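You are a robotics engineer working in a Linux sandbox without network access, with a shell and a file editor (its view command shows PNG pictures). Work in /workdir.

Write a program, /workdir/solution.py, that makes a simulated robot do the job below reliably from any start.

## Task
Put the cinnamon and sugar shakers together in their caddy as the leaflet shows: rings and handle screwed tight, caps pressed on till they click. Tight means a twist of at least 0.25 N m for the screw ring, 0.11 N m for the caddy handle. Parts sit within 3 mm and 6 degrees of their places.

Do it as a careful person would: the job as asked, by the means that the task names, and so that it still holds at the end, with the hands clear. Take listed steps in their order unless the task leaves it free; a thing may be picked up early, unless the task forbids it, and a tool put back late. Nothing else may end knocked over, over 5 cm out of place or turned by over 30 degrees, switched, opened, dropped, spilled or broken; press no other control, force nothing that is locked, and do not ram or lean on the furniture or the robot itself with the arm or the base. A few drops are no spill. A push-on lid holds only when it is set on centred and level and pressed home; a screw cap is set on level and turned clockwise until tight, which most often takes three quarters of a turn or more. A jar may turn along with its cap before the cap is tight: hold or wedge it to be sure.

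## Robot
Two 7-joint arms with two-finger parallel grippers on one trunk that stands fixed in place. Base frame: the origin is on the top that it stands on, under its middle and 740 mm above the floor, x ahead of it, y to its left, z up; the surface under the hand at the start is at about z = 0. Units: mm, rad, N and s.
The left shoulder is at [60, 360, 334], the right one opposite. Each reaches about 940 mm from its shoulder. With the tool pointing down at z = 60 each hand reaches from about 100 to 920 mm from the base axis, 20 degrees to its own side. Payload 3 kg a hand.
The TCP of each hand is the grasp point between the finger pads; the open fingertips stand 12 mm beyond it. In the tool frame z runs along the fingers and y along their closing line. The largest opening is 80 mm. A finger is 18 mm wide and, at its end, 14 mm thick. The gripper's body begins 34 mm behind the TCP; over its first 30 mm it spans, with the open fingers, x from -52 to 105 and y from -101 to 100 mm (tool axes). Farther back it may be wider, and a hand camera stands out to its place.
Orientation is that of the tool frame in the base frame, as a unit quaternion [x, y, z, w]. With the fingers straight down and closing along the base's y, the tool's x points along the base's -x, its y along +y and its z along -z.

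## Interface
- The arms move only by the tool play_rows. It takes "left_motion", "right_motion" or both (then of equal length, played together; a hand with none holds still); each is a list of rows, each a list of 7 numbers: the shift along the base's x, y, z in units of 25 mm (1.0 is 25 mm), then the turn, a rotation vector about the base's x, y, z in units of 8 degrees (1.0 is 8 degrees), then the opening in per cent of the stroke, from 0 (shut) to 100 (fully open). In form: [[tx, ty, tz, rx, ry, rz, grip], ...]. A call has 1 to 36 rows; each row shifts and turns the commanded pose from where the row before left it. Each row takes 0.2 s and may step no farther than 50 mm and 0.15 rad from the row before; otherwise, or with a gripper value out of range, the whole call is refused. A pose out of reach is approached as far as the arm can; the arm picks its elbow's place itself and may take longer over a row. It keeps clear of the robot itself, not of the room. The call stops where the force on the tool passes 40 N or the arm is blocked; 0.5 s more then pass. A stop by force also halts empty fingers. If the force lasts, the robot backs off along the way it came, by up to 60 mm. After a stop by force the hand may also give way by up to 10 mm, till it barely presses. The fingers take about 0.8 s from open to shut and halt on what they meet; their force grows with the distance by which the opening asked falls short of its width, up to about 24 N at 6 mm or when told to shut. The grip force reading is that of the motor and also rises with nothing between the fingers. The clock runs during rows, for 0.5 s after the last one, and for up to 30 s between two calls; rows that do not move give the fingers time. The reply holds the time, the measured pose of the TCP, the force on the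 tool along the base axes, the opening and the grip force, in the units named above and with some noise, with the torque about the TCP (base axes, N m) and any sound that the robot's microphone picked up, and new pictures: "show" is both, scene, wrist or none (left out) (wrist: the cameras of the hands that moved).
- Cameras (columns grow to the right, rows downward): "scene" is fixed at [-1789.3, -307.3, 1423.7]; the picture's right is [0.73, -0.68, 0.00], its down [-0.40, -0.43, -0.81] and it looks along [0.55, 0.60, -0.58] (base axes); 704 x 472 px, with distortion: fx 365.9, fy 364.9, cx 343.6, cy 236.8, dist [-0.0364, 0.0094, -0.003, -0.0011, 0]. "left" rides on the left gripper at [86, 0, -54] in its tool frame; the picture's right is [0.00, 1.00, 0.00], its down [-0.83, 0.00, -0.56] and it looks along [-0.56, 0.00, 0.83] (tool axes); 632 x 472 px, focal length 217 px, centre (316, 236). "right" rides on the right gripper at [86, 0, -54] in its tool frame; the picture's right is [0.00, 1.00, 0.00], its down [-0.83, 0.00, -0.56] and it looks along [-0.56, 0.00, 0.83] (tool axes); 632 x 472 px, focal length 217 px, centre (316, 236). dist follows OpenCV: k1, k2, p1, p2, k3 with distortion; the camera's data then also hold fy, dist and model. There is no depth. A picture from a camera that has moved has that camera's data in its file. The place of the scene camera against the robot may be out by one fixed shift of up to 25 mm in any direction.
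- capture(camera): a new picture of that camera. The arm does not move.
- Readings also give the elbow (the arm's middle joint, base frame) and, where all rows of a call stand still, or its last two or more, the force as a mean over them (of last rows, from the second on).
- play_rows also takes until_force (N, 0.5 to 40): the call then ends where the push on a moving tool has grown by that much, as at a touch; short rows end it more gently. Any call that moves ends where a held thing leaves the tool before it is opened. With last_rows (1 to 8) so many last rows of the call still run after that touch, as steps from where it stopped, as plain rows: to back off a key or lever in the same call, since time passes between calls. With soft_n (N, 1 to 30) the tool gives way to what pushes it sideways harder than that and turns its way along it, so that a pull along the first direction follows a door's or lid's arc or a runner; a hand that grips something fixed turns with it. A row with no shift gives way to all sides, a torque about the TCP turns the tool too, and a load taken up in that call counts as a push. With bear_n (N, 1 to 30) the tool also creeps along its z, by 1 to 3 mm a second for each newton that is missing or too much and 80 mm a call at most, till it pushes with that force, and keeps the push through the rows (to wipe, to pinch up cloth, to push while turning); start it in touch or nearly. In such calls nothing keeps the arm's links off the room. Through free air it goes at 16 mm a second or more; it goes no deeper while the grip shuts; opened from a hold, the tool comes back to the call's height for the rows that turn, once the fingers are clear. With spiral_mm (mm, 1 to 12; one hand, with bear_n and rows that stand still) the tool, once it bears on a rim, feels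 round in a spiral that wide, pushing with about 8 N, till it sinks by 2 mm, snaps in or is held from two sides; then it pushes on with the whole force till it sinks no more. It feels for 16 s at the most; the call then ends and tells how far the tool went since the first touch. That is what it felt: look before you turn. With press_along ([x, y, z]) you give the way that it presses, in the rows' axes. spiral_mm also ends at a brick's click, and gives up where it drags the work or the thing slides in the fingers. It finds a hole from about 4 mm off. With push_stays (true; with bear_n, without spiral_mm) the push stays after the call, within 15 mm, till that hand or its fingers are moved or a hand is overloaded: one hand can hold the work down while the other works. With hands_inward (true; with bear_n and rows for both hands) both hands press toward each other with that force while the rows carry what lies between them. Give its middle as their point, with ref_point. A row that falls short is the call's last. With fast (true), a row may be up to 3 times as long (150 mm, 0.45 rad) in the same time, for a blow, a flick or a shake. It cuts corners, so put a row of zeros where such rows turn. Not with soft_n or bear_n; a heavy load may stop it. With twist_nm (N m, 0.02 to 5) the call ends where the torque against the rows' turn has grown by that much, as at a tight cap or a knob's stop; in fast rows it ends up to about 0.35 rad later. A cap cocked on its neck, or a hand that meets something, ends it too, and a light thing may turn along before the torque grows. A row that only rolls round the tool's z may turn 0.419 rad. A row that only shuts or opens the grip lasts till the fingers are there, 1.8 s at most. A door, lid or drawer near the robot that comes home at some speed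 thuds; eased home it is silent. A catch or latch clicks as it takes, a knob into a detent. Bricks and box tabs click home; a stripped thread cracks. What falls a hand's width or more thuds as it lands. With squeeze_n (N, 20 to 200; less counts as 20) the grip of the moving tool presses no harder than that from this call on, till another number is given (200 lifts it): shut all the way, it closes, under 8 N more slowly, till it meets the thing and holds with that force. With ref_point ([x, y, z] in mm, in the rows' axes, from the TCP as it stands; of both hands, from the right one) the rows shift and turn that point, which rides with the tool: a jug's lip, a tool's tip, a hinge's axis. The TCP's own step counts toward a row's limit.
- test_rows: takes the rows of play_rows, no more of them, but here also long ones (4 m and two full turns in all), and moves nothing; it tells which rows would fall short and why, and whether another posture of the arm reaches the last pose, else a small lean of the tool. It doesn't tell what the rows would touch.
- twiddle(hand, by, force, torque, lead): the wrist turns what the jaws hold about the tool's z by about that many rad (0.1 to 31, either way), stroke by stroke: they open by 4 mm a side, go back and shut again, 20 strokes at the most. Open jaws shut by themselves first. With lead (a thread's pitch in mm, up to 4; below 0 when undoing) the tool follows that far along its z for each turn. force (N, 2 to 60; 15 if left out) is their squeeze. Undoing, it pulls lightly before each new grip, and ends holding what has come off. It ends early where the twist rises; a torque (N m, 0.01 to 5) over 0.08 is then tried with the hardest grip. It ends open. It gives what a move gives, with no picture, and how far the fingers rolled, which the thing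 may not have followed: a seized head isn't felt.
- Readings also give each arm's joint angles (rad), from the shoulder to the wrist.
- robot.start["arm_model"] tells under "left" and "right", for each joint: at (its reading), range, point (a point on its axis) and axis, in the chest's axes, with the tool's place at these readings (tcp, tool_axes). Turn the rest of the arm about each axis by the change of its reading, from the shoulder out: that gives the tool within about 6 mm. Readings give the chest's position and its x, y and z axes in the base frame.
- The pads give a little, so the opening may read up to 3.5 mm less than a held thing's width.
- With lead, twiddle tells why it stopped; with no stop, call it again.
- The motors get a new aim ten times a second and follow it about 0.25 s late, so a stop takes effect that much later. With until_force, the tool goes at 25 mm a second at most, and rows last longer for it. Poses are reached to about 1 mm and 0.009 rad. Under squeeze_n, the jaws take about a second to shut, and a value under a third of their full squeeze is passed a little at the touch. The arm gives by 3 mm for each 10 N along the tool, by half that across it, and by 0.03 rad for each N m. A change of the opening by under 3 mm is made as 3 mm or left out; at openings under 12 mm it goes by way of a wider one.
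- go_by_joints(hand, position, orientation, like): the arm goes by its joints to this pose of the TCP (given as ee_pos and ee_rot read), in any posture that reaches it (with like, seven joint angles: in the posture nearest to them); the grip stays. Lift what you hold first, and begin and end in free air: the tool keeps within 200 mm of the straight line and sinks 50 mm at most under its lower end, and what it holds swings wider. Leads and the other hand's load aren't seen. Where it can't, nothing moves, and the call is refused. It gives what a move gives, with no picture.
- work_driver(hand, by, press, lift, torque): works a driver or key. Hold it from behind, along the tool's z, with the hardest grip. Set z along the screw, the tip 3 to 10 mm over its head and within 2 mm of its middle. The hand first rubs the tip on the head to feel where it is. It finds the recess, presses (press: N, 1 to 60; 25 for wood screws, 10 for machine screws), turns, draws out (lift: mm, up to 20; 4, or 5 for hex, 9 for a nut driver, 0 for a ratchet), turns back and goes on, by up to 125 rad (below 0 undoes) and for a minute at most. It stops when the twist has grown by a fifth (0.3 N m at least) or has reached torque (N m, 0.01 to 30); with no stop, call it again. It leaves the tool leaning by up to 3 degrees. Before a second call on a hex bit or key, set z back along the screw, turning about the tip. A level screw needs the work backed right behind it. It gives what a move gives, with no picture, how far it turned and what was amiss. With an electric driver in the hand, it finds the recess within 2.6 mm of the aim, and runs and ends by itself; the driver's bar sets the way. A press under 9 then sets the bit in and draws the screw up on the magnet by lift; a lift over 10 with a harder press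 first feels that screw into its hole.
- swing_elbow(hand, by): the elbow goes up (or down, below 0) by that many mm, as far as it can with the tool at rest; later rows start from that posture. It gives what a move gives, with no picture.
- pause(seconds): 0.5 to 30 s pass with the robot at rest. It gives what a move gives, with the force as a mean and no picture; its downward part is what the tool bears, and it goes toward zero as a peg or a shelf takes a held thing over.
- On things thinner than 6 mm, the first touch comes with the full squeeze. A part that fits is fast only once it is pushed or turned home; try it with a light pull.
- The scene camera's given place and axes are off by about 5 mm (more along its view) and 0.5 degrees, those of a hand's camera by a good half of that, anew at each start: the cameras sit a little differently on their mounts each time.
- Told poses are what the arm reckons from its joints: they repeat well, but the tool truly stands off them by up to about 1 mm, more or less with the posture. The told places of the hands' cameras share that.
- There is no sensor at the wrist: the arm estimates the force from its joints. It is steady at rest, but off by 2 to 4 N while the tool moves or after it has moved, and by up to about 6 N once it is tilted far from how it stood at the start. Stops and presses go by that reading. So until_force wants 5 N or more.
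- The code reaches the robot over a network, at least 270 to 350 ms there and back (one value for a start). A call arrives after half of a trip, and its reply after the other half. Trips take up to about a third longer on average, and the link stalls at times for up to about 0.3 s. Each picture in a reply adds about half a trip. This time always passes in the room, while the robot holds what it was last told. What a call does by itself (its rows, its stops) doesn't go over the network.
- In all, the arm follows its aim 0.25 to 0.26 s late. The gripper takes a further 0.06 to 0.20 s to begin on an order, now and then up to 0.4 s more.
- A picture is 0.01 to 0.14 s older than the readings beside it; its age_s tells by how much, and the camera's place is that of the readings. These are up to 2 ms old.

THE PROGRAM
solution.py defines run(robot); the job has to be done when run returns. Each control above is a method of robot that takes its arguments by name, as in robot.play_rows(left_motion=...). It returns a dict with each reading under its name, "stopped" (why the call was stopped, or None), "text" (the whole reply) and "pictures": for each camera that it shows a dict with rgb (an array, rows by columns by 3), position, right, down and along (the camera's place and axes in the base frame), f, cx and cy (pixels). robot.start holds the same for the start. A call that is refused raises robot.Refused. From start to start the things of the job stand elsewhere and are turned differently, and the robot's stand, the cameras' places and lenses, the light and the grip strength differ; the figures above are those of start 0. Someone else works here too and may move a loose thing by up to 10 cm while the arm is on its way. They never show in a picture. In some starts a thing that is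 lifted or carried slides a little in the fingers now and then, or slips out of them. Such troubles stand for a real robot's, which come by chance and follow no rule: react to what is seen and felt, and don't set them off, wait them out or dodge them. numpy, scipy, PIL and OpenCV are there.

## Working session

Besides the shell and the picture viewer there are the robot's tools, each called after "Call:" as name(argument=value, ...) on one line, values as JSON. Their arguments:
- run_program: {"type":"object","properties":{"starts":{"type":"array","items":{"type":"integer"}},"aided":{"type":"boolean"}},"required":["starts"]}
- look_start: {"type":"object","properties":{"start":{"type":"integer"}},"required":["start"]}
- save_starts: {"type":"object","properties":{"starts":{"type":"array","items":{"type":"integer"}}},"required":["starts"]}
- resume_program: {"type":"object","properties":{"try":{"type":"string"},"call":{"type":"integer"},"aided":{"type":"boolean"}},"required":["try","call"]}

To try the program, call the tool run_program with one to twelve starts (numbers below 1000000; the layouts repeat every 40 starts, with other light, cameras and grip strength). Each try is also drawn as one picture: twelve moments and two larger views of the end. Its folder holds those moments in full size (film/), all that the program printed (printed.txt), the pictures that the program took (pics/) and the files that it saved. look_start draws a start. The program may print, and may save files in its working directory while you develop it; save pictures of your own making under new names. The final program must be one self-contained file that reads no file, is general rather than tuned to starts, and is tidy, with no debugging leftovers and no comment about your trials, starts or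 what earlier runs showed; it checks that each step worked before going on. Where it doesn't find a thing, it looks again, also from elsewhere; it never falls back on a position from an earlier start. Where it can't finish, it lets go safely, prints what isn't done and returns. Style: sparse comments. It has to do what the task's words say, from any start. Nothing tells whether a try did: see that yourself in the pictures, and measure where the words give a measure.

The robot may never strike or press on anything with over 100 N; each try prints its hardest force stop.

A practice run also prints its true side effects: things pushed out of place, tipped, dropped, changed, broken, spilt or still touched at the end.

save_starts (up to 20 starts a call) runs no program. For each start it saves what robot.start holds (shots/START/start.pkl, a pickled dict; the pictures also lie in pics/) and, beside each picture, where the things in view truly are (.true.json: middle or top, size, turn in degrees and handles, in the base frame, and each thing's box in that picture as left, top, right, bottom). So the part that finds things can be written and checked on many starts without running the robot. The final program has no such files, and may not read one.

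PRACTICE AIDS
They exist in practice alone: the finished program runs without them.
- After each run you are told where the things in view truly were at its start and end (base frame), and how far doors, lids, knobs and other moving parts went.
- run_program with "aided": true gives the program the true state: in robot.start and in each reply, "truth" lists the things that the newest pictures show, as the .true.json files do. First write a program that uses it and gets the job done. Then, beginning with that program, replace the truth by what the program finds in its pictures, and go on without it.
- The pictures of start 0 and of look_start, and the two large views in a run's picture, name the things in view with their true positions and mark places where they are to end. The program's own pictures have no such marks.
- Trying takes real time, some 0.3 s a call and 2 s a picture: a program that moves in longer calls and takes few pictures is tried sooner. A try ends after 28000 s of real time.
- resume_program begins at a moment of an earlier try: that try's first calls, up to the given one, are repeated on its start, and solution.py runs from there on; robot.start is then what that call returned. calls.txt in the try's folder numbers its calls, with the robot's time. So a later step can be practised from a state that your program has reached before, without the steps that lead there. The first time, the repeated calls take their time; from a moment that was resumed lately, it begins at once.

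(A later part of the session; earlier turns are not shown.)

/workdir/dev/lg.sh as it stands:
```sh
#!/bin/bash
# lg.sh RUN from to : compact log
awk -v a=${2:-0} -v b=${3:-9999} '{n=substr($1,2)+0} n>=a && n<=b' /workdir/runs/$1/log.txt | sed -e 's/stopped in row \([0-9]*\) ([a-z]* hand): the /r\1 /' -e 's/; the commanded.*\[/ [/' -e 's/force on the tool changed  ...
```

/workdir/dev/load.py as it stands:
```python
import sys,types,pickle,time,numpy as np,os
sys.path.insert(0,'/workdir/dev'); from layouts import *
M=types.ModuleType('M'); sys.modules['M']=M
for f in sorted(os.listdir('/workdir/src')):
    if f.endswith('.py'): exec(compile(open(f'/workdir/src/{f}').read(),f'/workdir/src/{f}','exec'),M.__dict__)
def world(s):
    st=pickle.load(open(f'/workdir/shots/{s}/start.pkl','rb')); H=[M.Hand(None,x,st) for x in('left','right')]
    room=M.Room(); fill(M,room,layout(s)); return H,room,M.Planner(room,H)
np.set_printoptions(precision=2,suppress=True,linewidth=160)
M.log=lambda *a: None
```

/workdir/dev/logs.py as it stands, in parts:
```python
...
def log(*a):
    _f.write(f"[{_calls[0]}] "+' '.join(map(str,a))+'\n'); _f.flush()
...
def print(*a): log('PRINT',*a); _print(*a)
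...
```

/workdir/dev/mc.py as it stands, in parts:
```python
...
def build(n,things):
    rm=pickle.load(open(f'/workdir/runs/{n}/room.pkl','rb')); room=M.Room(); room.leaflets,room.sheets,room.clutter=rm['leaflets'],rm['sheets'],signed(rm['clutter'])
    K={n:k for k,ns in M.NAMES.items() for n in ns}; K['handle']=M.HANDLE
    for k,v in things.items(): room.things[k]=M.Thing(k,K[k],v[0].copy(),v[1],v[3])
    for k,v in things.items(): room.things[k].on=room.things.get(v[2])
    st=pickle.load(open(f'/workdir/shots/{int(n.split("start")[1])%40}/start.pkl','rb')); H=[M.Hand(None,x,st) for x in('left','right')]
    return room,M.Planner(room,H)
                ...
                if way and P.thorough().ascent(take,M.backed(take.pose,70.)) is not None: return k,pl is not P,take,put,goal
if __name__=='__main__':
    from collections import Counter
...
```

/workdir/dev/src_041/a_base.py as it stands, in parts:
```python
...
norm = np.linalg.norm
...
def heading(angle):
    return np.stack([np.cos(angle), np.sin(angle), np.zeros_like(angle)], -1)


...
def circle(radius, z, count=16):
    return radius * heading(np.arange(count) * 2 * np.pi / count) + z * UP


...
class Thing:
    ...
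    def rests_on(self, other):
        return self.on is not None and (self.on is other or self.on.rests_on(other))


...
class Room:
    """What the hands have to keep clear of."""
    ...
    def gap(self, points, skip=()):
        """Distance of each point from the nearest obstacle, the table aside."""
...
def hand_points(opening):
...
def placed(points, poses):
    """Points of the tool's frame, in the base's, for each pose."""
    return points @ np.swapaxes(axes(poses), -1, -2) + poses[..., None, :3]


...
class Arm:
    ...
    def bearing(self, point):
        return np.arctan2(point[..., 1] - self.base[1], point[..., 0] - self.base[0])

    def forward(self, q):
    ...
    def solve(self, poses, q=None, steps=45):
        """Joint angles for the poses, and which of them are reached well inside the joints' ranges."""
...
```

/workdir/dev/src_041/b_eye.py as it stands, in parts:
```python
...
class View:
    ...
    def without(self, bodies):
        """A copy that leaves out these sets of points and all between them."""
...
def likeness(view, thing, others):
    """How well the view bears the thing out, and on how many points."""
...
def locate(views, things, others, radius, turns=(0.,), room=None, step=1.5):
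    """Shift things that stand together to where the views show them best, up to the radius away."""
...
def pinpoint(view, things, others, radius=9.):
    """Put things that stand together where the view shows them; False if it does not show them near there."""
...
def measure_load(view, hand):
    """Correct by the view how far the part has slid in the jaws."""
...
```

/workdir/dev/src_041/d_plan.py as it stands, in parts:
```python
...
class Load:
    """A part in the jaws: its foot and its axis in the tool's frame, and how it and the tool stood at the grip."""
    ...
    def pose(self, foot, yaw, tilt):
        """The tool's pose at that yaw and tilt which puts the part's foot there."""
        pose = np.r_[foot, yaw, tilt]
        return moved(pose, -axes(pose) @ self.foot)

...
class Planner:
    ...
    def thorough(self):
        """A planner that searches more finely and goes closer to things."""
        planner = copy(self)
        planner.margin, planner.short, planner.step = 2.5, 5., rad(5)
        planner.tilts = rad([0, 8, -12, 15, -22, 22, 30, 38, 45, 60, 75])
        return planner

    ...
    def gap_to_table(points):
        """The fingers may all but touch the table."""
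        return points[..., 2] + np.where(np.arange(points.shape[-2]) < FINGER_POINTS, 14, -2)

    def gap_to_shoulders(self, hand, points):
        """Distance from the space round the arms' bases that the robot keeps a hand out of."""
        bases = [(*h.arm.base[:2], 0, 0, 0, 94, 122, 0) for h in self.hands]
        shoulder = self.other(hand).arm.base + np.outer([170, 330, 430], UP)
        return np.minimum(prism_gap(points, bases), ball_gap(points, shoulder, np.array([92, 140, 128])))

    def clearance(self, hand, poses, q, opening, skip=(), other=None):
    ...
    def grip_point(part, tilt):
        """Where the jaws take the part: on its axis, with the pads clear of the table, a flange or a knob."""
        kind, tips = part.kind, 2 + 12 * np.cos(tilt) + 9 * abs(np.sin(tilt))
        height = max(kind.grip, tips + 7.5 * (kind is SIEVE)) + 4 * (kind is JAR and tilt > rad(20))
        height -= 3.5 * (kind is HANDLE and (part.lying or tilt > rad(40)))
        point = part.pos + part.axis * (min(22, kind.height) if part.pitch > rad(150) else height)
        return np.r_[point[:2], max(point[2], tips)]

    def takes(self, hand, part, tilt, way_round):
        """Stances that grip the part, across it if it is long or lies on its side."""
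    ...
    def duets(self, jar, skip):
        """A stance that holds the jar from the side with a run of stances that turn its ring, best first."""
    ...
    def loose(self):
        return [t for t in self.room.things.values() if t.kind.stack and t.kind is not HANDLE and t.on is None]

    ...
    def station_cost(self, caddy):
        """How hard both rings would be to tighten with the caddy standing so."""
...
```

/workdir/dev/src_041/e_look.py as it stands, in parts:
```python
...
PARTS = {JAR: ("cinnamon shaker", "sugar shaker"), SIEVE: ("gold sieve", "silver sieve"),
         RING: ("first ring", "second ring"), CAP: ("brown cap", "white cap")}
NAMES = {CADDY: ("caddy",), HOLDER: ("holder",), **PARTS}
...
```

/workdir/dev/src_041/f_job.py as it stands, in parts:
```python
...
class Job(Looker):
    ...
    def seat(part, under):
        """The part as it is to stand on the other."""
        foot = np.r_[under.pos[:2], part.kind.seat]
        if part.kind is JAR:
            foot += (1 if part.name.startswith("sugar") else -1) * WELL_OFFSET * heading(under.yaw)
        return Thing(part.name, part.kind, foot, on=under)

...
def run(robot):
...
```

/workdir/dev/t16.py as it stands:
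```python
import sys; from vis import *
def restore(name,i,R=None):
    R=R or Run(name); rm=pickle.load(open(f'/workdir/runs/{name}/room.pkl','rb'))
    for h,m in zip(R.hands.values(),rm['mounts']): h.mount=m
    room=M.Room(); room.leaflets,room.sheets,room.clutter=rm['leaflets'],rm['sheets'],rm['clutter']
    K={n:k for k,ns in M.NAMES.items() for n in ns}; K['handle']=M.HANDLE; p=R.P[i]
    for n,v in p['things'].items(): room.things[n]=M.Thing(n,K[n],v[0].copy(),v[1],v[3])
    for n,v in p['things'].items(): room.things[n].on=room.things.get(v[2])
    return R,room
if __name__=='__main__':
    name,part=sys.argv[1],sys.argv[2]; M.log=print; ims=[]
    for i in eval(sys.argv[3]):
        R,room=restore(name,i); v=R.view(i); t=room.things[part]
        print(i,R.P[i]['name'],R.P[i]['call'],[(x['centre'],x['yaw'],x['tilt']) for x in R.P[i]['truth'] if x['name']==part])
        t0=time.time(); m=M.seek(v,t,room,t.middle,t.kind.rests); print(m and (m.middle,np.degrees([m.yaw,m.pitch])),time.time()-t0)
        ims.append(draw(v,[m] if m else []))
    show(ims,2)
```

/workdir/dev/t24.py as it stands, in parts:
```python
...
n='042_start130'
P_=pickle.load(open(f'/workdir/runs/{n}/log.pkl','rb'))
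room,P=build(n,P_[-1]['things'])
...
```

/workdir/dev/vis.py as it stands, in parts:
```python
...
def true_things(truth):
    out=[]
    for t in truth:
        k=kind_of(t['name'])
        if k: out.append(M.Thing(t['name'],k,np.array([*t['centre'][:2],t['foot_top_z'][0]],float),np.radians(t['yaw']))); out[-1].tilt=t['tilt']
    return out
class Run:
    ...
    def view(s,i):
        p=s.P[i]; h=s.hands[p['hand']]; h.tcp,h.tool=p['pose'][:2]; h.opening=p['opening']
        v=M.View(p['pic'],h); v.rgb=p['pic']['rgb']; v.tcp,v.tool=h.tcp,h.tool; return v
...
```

```bash
cd /workdir/dev && cat layouts.py && cat > t25.py <<'E'
from mc import *
def drawroom(room,title='',extra=()):
    g=room.gap(M.Room.CHART+[0,0,3]); im=np.full(g.shape+(3,),255,np.uint8); im[g<=0]=(120,120,120); im[room.clutter<0]=(0,0,200)
    im=np.ascontiguousarray(im[::-1,::-1][:, 100:-100])
    px=lambda p:(int((1000-200-p[1])/2),int((660-p[0])/2))
    for t in room.things.values(): cv2.putText(im,t.name[:6],px(t.pos),0,.35,(255,0,0),1)
    for p in extra: cv2.circle(im,px(p),3,(0,160,0),-1)
    cv2.putText(im,title,(3,14),0,.5,(0,0,0),1); return im
if __name__=='__main__':
  ims=[]
  for n in ('042_start132','042_start137'):
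    P_=pickle.load(open(f'/workdir/runs/{n}/log.pkl','rb'))
    first=next(p for p in P_ if p['things'])
    room,P=build(n,first['things']); ims.append(drawroom(room,n))
    room,P=build(n,P_[-1]['things']); ims.append(drawroom(room,n+' end'))
    print(n,room.things['caddy'].pos,np.degrees(room.things['caddy'].yaw),P.station_cost(room.things['caddy']))
    for r in ('first ring','second ring'):
        tower=P.tower(room.things[r]); jar=next(t for t in tower if t.kind is M.JAR)
        for pl in (P,P.thorough(),P.without(P.loose())):
            D=pl.duets(jar,tower); print(r,jar.pos,len(D),[(round(c,1),h.hand.side,np.degrees(h.pose[3:]).round().tolist(),np.degrees(run[0].pose[3:]).round().tolist()) for c,h,run in D[:3]])
  cv2.imwrite('../pics/b.png',np.vstack([np.hstack(ims[:2]),np.hstack(ims[2:])]))
E
python3 t25.py
```

```text
import json,pickle,glob,numpy as np,os
def layout(s):
    T={}
    for c in('scene','left','right'):
        for t in json.load(open(f'/workdir/shots/{s}/pics/000_{c}.true.json'))['things']: T[t['name'],tuple(t['centre'])]=t
    f=f'/workdir/dev/lay{s}.json'
    if os.path.exists(f):
        for t in json.load(open(f)): T[t['name'],tuple(t['centre'])]=t
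    return list(T.values())
def fill(M,room,truth):
    K={'shaker caddy':M.CADDY,'handle holder':M.HOLDER,'caddy handle':M.HANDLE}
    n=0
    for t in truth:
        nm=t['name']; c=np.array(t['centre'],float); c[2]=t['foot_top_z'][0]; yaw=np.radians(t['yaw'])
        k=K.get(nm) or {'shaker':M.JAR,'sieve':M.SIEVE,'ring':M.RING,'cap':M.CAP}.get(nm.split()[-1])
        if nm=='screw ring': n+=1; nm=f'ring {n}'
        if k: room.things[nm]=M.Thing(nm,k,c,yaw)
        elif nm=='leaflet': room.add_leaflet(c*[1,1,0]-96.5*M.heading(yaw+np.pi/2),yaw+np.pi/2)
        elif nm=='fruit dish': room.fixed.append((c[0],c[1],yaw,80,105,0,36,0))
    T=room.things
    if 'caddy handle' in T and 'handle holder' not in T: T['handle holder']=M.Thing('handle holder',M.HOLDER,T['caddy handle'].pos*[1,1,0])
    if 'caddy handle' not in T and 'handle holder' in T: T['caddy handle']=M.Thing('caddy handle',M.HANDLE,T['handle holder'].pos+[0,0,5])
    for a,b in(('caddy handle','handle'),('handle holder','holder'),('shaker caddy','caddy')):
        if a in T: T[b]=T.pop(a); T[b].name=b
042_start132 [ 340.68 -100.98    0.  ] 139.3957979727807 7.786712782055083
first ring [ 372.62 -129.16    8.  ] 5 [(np.float64(7.3), 'left', [-125.0, 83.0], [231.0, -35.0]), (np.float64(10.5), 'left', [-125.0, 76.0], [51.0, 45.0]), (np.float64(10.8), 'left', [-117.0, 83.0], [51.0, 45.0])]
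first ring [ 372.62 -129.16    8.  ] 11 [(np.float64(7.3), 'left', [-125.0, 83.0], [231.0, -35.0]), (np.float64(9.8), 'left', [-125.0, 76.0], [239.0, -45.0]), (np.float64(10.8), 'left', [-117.0, 83.0], [51.0, 45.0])]
first ring [ 372.62 -129.16    8.  ] 5 [(np.float64(7.3), 'left', [-125.0, 83.0], [231.0, -35.0]), (np.float64(10.5), 'left', [-125.0, 76.0], [51.0, 45.0]), (np.float64(10.8), 'left', [-117.0, 83.0], [51.0, 45.0])]
second ring [305.99 -72.28   8.  ] 1 [(np.float64(12.7), 'left', [67.0, 83.0], [94.0, -27.0])]
second ring [305.99 -72.28   8.  ] 6 [(np.float64(11.0), 'left', [-135.0, 76.0], [72.0, 60.0]), (np.float64(12.0), 'left', [-143.0, 76.0], [64.0, 60.0]), (np.float64(12.7), 'left', [67.0, 83.0], [94.0, -27.0])]
second ring [305.99 -72.28   8.  ] 4 [(np.float64(8.6), 'left', [-150.0, 83.0], [64.0, 45.0]), (np.float64(9.1), 'left', [-143.0, 76.0], [64.0, 60.0]), (np.float64(12.7), 'left', [67.0, 83.0], [94.0, -27.0])]
042_start137 [458.97 279.77   0.  ] 80.37906151992401 7.971652520429059
first ring [451.49 236.26   8.  ] 2 [(np.float64(8.6), 'right', [177.0, 83.0], [-183.0, -27.0]), (np.float64(9.4), 'right', [184.0, 83.0], [-183.0, -27.0])]
first ring [451.49 236.26   8.  ] 7 [(np.float64(8.6), 'right', [177.0, 83.0], [-183.0, -27.0]), (np.float64(9.4), 'right', [184.0, 83.0], [-175.0, -27.0]), (np.float64(12.5), 'right', [192.0, 83.0], [-175.0, -27.0])]
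first ring [451.49 236.26   8.  ] 2 [(np.float64(8.6), 'right', [177.0, 83.0], [-183.0, -27.0]), (np.float64(9.4), 'right', [184.0, 83.0], [-183.0, -27.0])]
second ring [465.1  322.16   8.  ] 1 [(np.float64(9.2), 'left', [62.0, 83.0], [52.0, -27.0])]
second ring [465.1  322.16   8.  ] 10 [(np.float64(8.5), 'left', [47.0, 83.0], [52.0, -27.0]), (np.float64(9.2), 'left', [62.0, 83.0], [52.0, -27.0]), (np.float64(11.1), 'left', [92.0, 83.0], [127.0, -35.0])]
second ring [465.1  322.16   8.  ] 1 [(np.float64(9.2), 'left', [62.0, 83.0], [52.0, -27.0])]
```

View /workdir/pics/b.png

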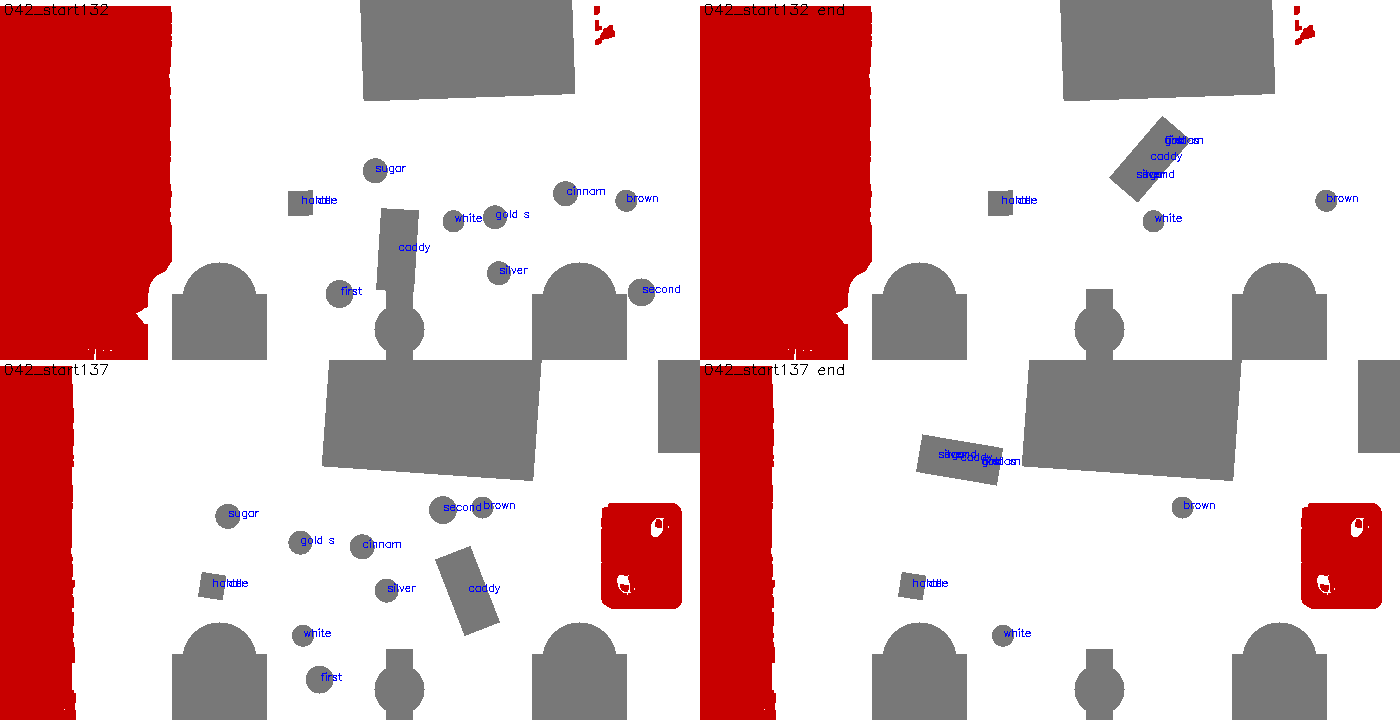

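```bash
cd /workdir/dev && cat > t26.py <<'E'
from mc import *
import sys
for s in range(40):
    H,room,P=world(s); out=[]
    for t in room.things.values():
        if t.kind is M.HOLDER: continue
        B=P.without([x for x in P.loose() if x is not t])
        if any(B.takes(h,t,tl,1) for tl in B.tilts for h in H): continue
        T=B.thorough(); o=[(h.side,round(np.degrees(tl)),len(k)) for tl in T.tilts for h in H for k in [T.takes(h,t,tl,1)] if k]
        out.append((t.name,t.pos[:2].tolist(),[round(M.norm((t.pos-h.arm.base)[:2])) for h in H],o))
    if out: print(s,out,flush=True)
E
python3 t26.py; ../dev/lg.sh 042_start136 0 999 170 | grep -n -i "drag" -A14 | head -40
```

```text
1 [('brown cap', [99.0, 39.0], [323, 401], [])]
5 [('gold sieve', [229.0, 274.0], [190, 656], [('right', 8, 7), ('right', -12, 11), ('right', 15, 9), ('right', -22, 6), ('right', 22, 7), ('left', 45, 1)])]
6 [('ring 1', [140.0, -252.0], [617, 134], [('left', -22, 14), ('left', 45, 9), ('right', 45, 17)])]
12 [('caddy', [159.0, 4.0], [369, 377], [])]
15 [('white cap', [180.0, 239.0], [171, 611], [('right', -12, 7)])]
16 [('ring 1', [131.0, -453.0], [816, 117], [])]
17 [('ring 2', [21.0, 160.0], [204, 522], [('right', 15, 2), ('right', 30, 1), ('left', 38, 2), ('right', 38, 4), ('left', 45, 4), ('right', 45, 4)])]
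20 [('sugar shaker', [64.0, 234.0], [126, 594], [('left', 60, 4), ('left', 75, 1)])]
117:[173] DRAG_OUT first ring
118-[173] TAKE_STANCE right:[ 148. -466. 17.] y-38 t45 
119-[180] pinpoint? first ring [ 131.73 -453.32 0. ]
120-[180] pinpoint first ring 0.87 [ 131.52 -453.62 0. ]
121-[180] true first ring [ 131. -453. 0.] err [ 0.5 -0.6 0. ] tilt 0 dyaw 0
122-[187] pinpoint? first ring [ 187.65 -485.99 0. ]
123-[187] pinpoint first ring 0.04 [ 178.03 -477.05 0. ]
124-[187] FOLLOW first ring 
125-[187] found [ 114.75 -445.22 0. ] 0.83
126-[187] seek [ 114.75 -445.22 7.5 ] [0. 0.] 0.86 124
127-[187] seek [ 114.59 -445.18 7.5 ] [ 0. 180.] 0.54 125
128-[187] seek [ 269.4 -598.53 27.8 ] [91. 90.] 0.48 19
129-[187] seek [ 269.23 -598.46 27.8 ] [271. 90.] 0.56 30
130-[187] seek [ 99.41 -477.46 27.8 ] [251. 90.] 0.45 126
131-[187] seek [ 96.55 -475.89 27.8 ] [430. 90.] 0.35 101
--
142:[187] DRAG_OUT first ring
143-[187] PRINT Trying again with the first ring: the first ring could not be brought to its place
144-[187] RECOVER
145-[189] CLEAR_FOR first ring first ring 
146-[189] BRING first ring 
147-[189] CLEAR_FOR first ring first ring 
148:[189] DRAG_OUT first ring
149-[189] PRINT Trying again with the first ring: the first ring could not be brought to its place
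150-[189] RECOVER
151-[191] CLEAR_FOR first ring first ring 
152-[191] BRING first ring 
153-[191] CLEAR_FOR first ring first ring 
154:[191] DRAG_OUT first ring
155-[191] PRINT Trying again with the first ring: the first ring could not be brought to its place
156-[191] RECOVER
157-[193] CLEAR_FOR first ring first ring 
158-[193] BRING first ring 
159-[193] CLEAR_FOR first ring first ring 
160:[193] DRAG_OUT first ring
161-[193] PRINT Trying again with the first ring: the first ring could not be brought to its place
162-[193] RECOVER
163-[193] CLEAR_FOR first ring first ring 
164-[193] BRING first ring 
165-[193] CLEAR_FOR first ring first ring 
```

```bash
cd /workdir/dev && cat > t27.py <<'E'
from mc import *
H,room,P=world(16); t=room.things['ring 1']; P=P.thorough()
print(H[1].arm.low,H[1].arm.high)
for h in H:
  for tilt in (-45,-30,30,38,45,52,60,70):
    for short in (0,8,14):
        tl=np.radians(tilt); g=P.grip_point(t,tl)
        b=h.arm.bearing(g); poses=np.array([[*g,b-h.arm.sense*w,tl] for w in np.radians(np.arange(-225,135,5))]); poses[:,:3]+=np.sign(tilt)*short*M.heading(poses[:,3])
        q,ok=h.arm.solve(poses); pts=M.placed(M.hand_points(73.),poses)
        c=P.clearance(h,poses,q,73.,[t]); parts=np.c_[room.gap(pts,[t]).min(1),P.gap_to_shoulders(h,pts).min(1),P.gap_to_table(pts).min(1)]
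        tcp=h.arm.forward(q)[0]; err=M.norm(tcp-poses[:,:3],axis=1)
        i=np.argmax(np.where(err<2,c,-999))
        if err[i]<2 and c[i]>-12: print(h.side,tilt,short,'yaw',round(np.degrees(poses[i,3])),ok[i],'clear',c[i].round(1),parts[i],q[i])
E
python3 t27.py
```

```text
[-2.86 -1.73 -2.86  0.1  -2.86 -0.58 -3.65] [2.86 1.73 2.86 3.04 2.86 3.12 2.08]
right 38 14 yaw -53 False clear -6.6 [12.05 -6.61 15.02] [-0.92  0.22 -0.    3.03  0.    0.56 -0.  ]
right 45 0 yaw -28 False clear -6.9 [ 9.57 -6.86  6.36] [-0.86  0.27  0.07  2.99 -0.37  0.68  0.09]
right 45 8 yaw -53 True clear -0.9 [19.16 -0.86  6.36] [-0.92  0.27 -0.    2.97  0.    0.69 -0.  ]
right 45 14 yaw -53 True clear 5.1 [16.43  5.14  6.36] [-0.92  0.28 -0.    2.95  0.    0.7  -0.  ]
right 52 0 yaw -33 True clear -2.4 [21.1  -0.03 -2.39] [-0.81  0.34  0.03  2.91 -0.23  0.8   0.05]
right 52 8 yaw -23 True clear -2.4 [20.78  0.63 -2.39] [-0.73  0.34  0.05  2.9  -0.33  0.82  0.06]
right 52 14 yaw -13 True clear -2.4 [17.89 -2.03 -2.39] [-0.66  0.35  0.06  2.9  -0.43  0.82  0.08]
```

```bash
cd /workdir/dev && cat vis.py | head -60; cat t18.py; cat ed.py
```

```text
from load import *
import cv2,glob
from types import SimpleNamespace as NS
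KIND={'shaker caddy':M.CADDY,'handle holder':M.HOLDER,'caddy handle':M.HANDLE}
def kind_of(n): return KIND.get(n) or ({'shaker':M.JAR,'sieve':M.SIEVE,'ring':M.RING,'cap':M.CAP}.get(n.split()[-1]))
def true_things(truth):
    out=[]
    for t in truth:
        k=kind_of(t['name'])
        if k: out.append(M.Thing(t['name'],k,np.array([*t['centre'][:2],t['foot_top_z'][0]],float),np.radians(t['yaw']))); out[-1].tilt=t['tilt']
    return out
class Run:
    def __init__(s,name):
        s.name=name; s.P=pickle.load(open(f'/workdir/runs/{name}/log.pkl','rb')); s.hands={h:NS(side=h,mount=np.zeros(6)) for h in('left','right')}
        for p in s.P:
            if p['pic'].get('jpg') is not None: p['pic']['rgb']=cv2.imdecode(p['pic']['jpg'],1)
        s.ns=next((i for i,p in enumerate(s.P) if not(p['name'][:1].isdigit() or p['name'][:3] in('cal','sur'))),len(s.P))
        T={}
        for p in s.P[:s.ns]:
            for t in p['truth'] or []: T.setdefault((t['name'],tuple(t['centre'])),t)
        s.truth=list(T.values())
    def view(s,i):
        p=s.P[i]; h=s.hands[p['hand']]; h.tcp,h.tool=p['pose'][:2]; h.opening=p['opening']
        v=M.View(p['pic'],h); v.rgb=p['pic']['rgb']; v.tcp,v.tool=h.tcp,h.tool; return v
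    def survey(s): return [s.view(i) for i in range(s.ns)]
def draw(v,things,others=None,crop=(0,632,0,472),sc=1):
    x0,x1,y0,y1=crop
    im=np.ascontiguousarray(v.rgb[:,:,::-1]).copy(); im[v.clear==0,0]=200
    im=cv2.resize(im[y0:y1,x0:x1],None,fx=sc,fy=sc,interpolation=cv2.INTER_CUBIC)
    for t in things:
        p,n=v.trace(t,things if others is None else others)
        if len(p):
          for u in v.project(t.pos+p@t.frame.T): cv2.circle(im,tuple(np.int32((u-[x0,y0]+.5)*sc)),0 if sc<2 else 1,(0,255,0),-1)
    return im
def show(ims,cols):
    ims=list(ims)
    while len(ims)%cols: ims.append(ims[0]*0)
    cv2.imwrite('/workdir/pics/b.png',np.vstack([np.hstack(ims[i:i+cols]) for i in range(0,len(ims),cols)]))
def true_cal(R,views=None):
    V=views or R.survey(); T=true_things(R.truth); H=list(R.hands.values())
    def place(x): H[0].mount=x[:6]; H[1].mount=x[6:]
    return M.adjust(V,T,T,place,np.zeros(12),np.tile([3,3,4,.006,.006,.006],2),(6,4,3,2,1.5,1.5))
RUNS=['023_start0','023_start1','025_start2','027_start3','027_start17','027_start5','027_start6']
from t16 import *
from collections import defaultdict
rng=np.random.default_rng(0); S=defaultdict(list); only=os.environ.get('K','')
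def tr(p,t):
    c=[x for x in true_things(p['truth'] or []) if x.kind is t.kind]
    x=min(c,key=lambda x:M.norm(x.pos-t.pos),default=None)
    return x if x and x.tilt<3 and M.norm(x.pos-t.pos)<9 else None
for n in sys.argv[1:]:
    R0=Run(n)
    for i,p in enumerate(R0.P):
        if not p['name'].startswith(('spot','inspect')) or only not in p['name']: continue
        R,room=restore(n,i,R0); v=R.view(i); T=room.things; what,nm=p['name'].split(' ',1); t=T[nm]; kn=nm.split()[-1]
        L=M.Looker.__new__(M.Looker); L.things=T; L.room=room; L.planner=M.Planner.__new__(M.Planner); L.planner.room=room
        if what=='inspect':
            x=tr(p,t); h=v.hand; h.load=M.Load(t,p['load'][1],p['load'][2],None,None); M.measure_load(v,h)
            if x: S['load '+kn].append((M.likeness(v,t,[])[0],M.norm((t.pos-x.pos)[:2]),abs(t.pos-x.pos)[2],f'{n}:{i}'))
            tops=[o for o in T.values() if o is not t and o.base.name=='caddy' and o.kind is {'shaker':M.CADDY,'sieve':M.JAR,'ring':M.SIEVE,'cap':M.RING,'handle':M.CADDY}[kn]]
            t=min(tops,key=lambda o:M.norm((o.pos-t.pos)[:2])); kn='seat '+t.name.split()[-1]
        elif t.on: kn+=' on'
        x=tr(p,t)
        if not x: continue
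        M.mover(L.group(t))([*rng.uniform(-3,3,2),0]); ok=L.pin(v,t)
        S[kn].append((M.appraise([v],L.group(t),T.values())*ok,M.norm((t.pos-x.pos)[:2]),0,f'{n}:{i}'))
for k in sorted(S):
    a=np.array([r[:3] for r in S[k]]); print(f'{k:12s} n{len(a):3d} score {a[:,0].mean():.2f} min {a[:,0].min():.2f} ({S[k][a[:,0].argmin()][3]}) err {a[:,1].mean():.1f} max {a[:,1].max():.1f} ({S[k][a[:,1].argmax()][3]}) dz {a[:,2].max():.1f}')
def sub(path, old, new, count=1):
    path='/workdir/'+path; s=open(path).read(); assert old in s, (path, old[:70]); open(path,'w').write(s.replace(old,new,count))
def between(path, start, end, new):
    path='/workdir/'+path; s=open(path).read(); i=s.index(start); j=s.index(end,i) if end else len(s); open(path,'w').write(s[:i]+new+s[j:])
A,B,C,P,L,J='src/a_base.py','src/b_eye.py','src/c_hand.py','src/d_plan.py','src/e_look.py','src/f_job.py'
```

```bash
cd /workdir/dev && cp -r ../src src_042 && cat > t28.py <<'E'
from t16 import *
import glob
rows=[]
for d in sorted(glob.glob('/workdir/runs/0[34][352]_*')):
    n=os.path.basename(d)
    if not os.path.exists(d+'/room.pkl'): continue
    P0=pickle.load(open(d+'/log.pkl','rb'))
    idx=[i for i,p in enumerate(P0) if p['name']=='inspect handle']
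    if not idx: continue
    R0=Run(n)
    for i in idx:
        p=R0.P[i]; x=[t for t in true_things(p['truth']) if t.kind is M.CADDY]
        if not x: continue
        x=x[0]; out=[]
        for mode in range(4):
            R,room=restore(n,i,R0); v=R.view(i); T=room.things; c=T['caddy']
            h=v.hand; h.load=M.Load(T['handle'],p['load'][1],p['load'][2],None,None); M.measure_load(v,h)
            G=[c]+[o for o in T.values() if o.rests_on(c)]
            if mode in(1,2):
                for o in G[1:]:
                    j=o
                    while j.kind is not M.JAR: j=j.on
                    o.pos=np.r_[M.Job.seat(j,c).pos[:2],o.pos[2]]
            M.pinpoint(v,G,T.values(),15.)
            if mode>=2: M.locate([v],[c],T.values(),3.,np.radians([-2,0,2]))
            out.append(M.norm(c.pos-x.pos))
        print(n,i,np.array(out),M.likeness(v,c,T.values())); rows.append(out)
print(np.mean(rows,0),np.max(rows,0))
E
python3 t28.py
```

```text
033_start0 55 [ 9.51 10.16  8.85  7.51] (np.float64(0.3217686309829803), 94)
033_start0 56 [13.15 12.4  11.45 10.11] (np.float64(0.3469949013509303), 92)
033_start3 55 [0.65 0.28 0.72 1.15] (np.float64(0.7221824415150936), 108)
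035_start120 54 [2.16 0.91 1.3  0.39] (np.float64(0.8151927026859226), 92)
035_start121 59 [1.55 1.53 4.31 4.23] (np.float64(0.7502915672909867), 77)
035_start122 54 [1.36 2.1  1.28 1.32] (np.float64(0.8143679011275298), 114)
035_start124 53 [2.57 1.92 0.52 0.51] (np.float64(0.8026096605599903), 114)
035_start125 56 [2.18 1.81 2.14 2.02] (np.float64(0.7558343298724395), 109)
035_start127 55 [0.74 2.05 0.77 0.75] (np.float64(0.8374532915992069), 117)
035_start128 54 [1.27 0.14 1.5  1.75] (np.float64(0.7969730104948156), 81)
035_start128 55 [1.36 0.24 1.51 1.4 ] (np.float64(0.8153977661535073), 79)
035_start128 56 [1.47 0.1  1.67 1.59] (np.float64(0.8048903818761325), 80)
042_start131 55 [0.81 0.73 0.48 0.55] (np.float64(0.7849539202792644), 104)
042_start133 53 [0.32 0.14 0.5  0.42] (np.float64(0.832418084628733), 93)
042_start138 53 [2.23 0.3  0.54 0.51] (np.float64(0.8017721791431951), 110)
042_start139 52 [1.55 1.51 0.34 0.3 ] (np.float64(0.8161683016153104), 112)
042_start140 55 [4.66 0.7  2.37 1.45] (np.float64(0.7767067104677214), 103)
042_start140 58 [3.68 0.28 0.72 0.64] (np.float64(0.7493608552653691), 113)
[2.85 2.07 2.28 2.03] [13.15 12.4  11.45 10.11]
```

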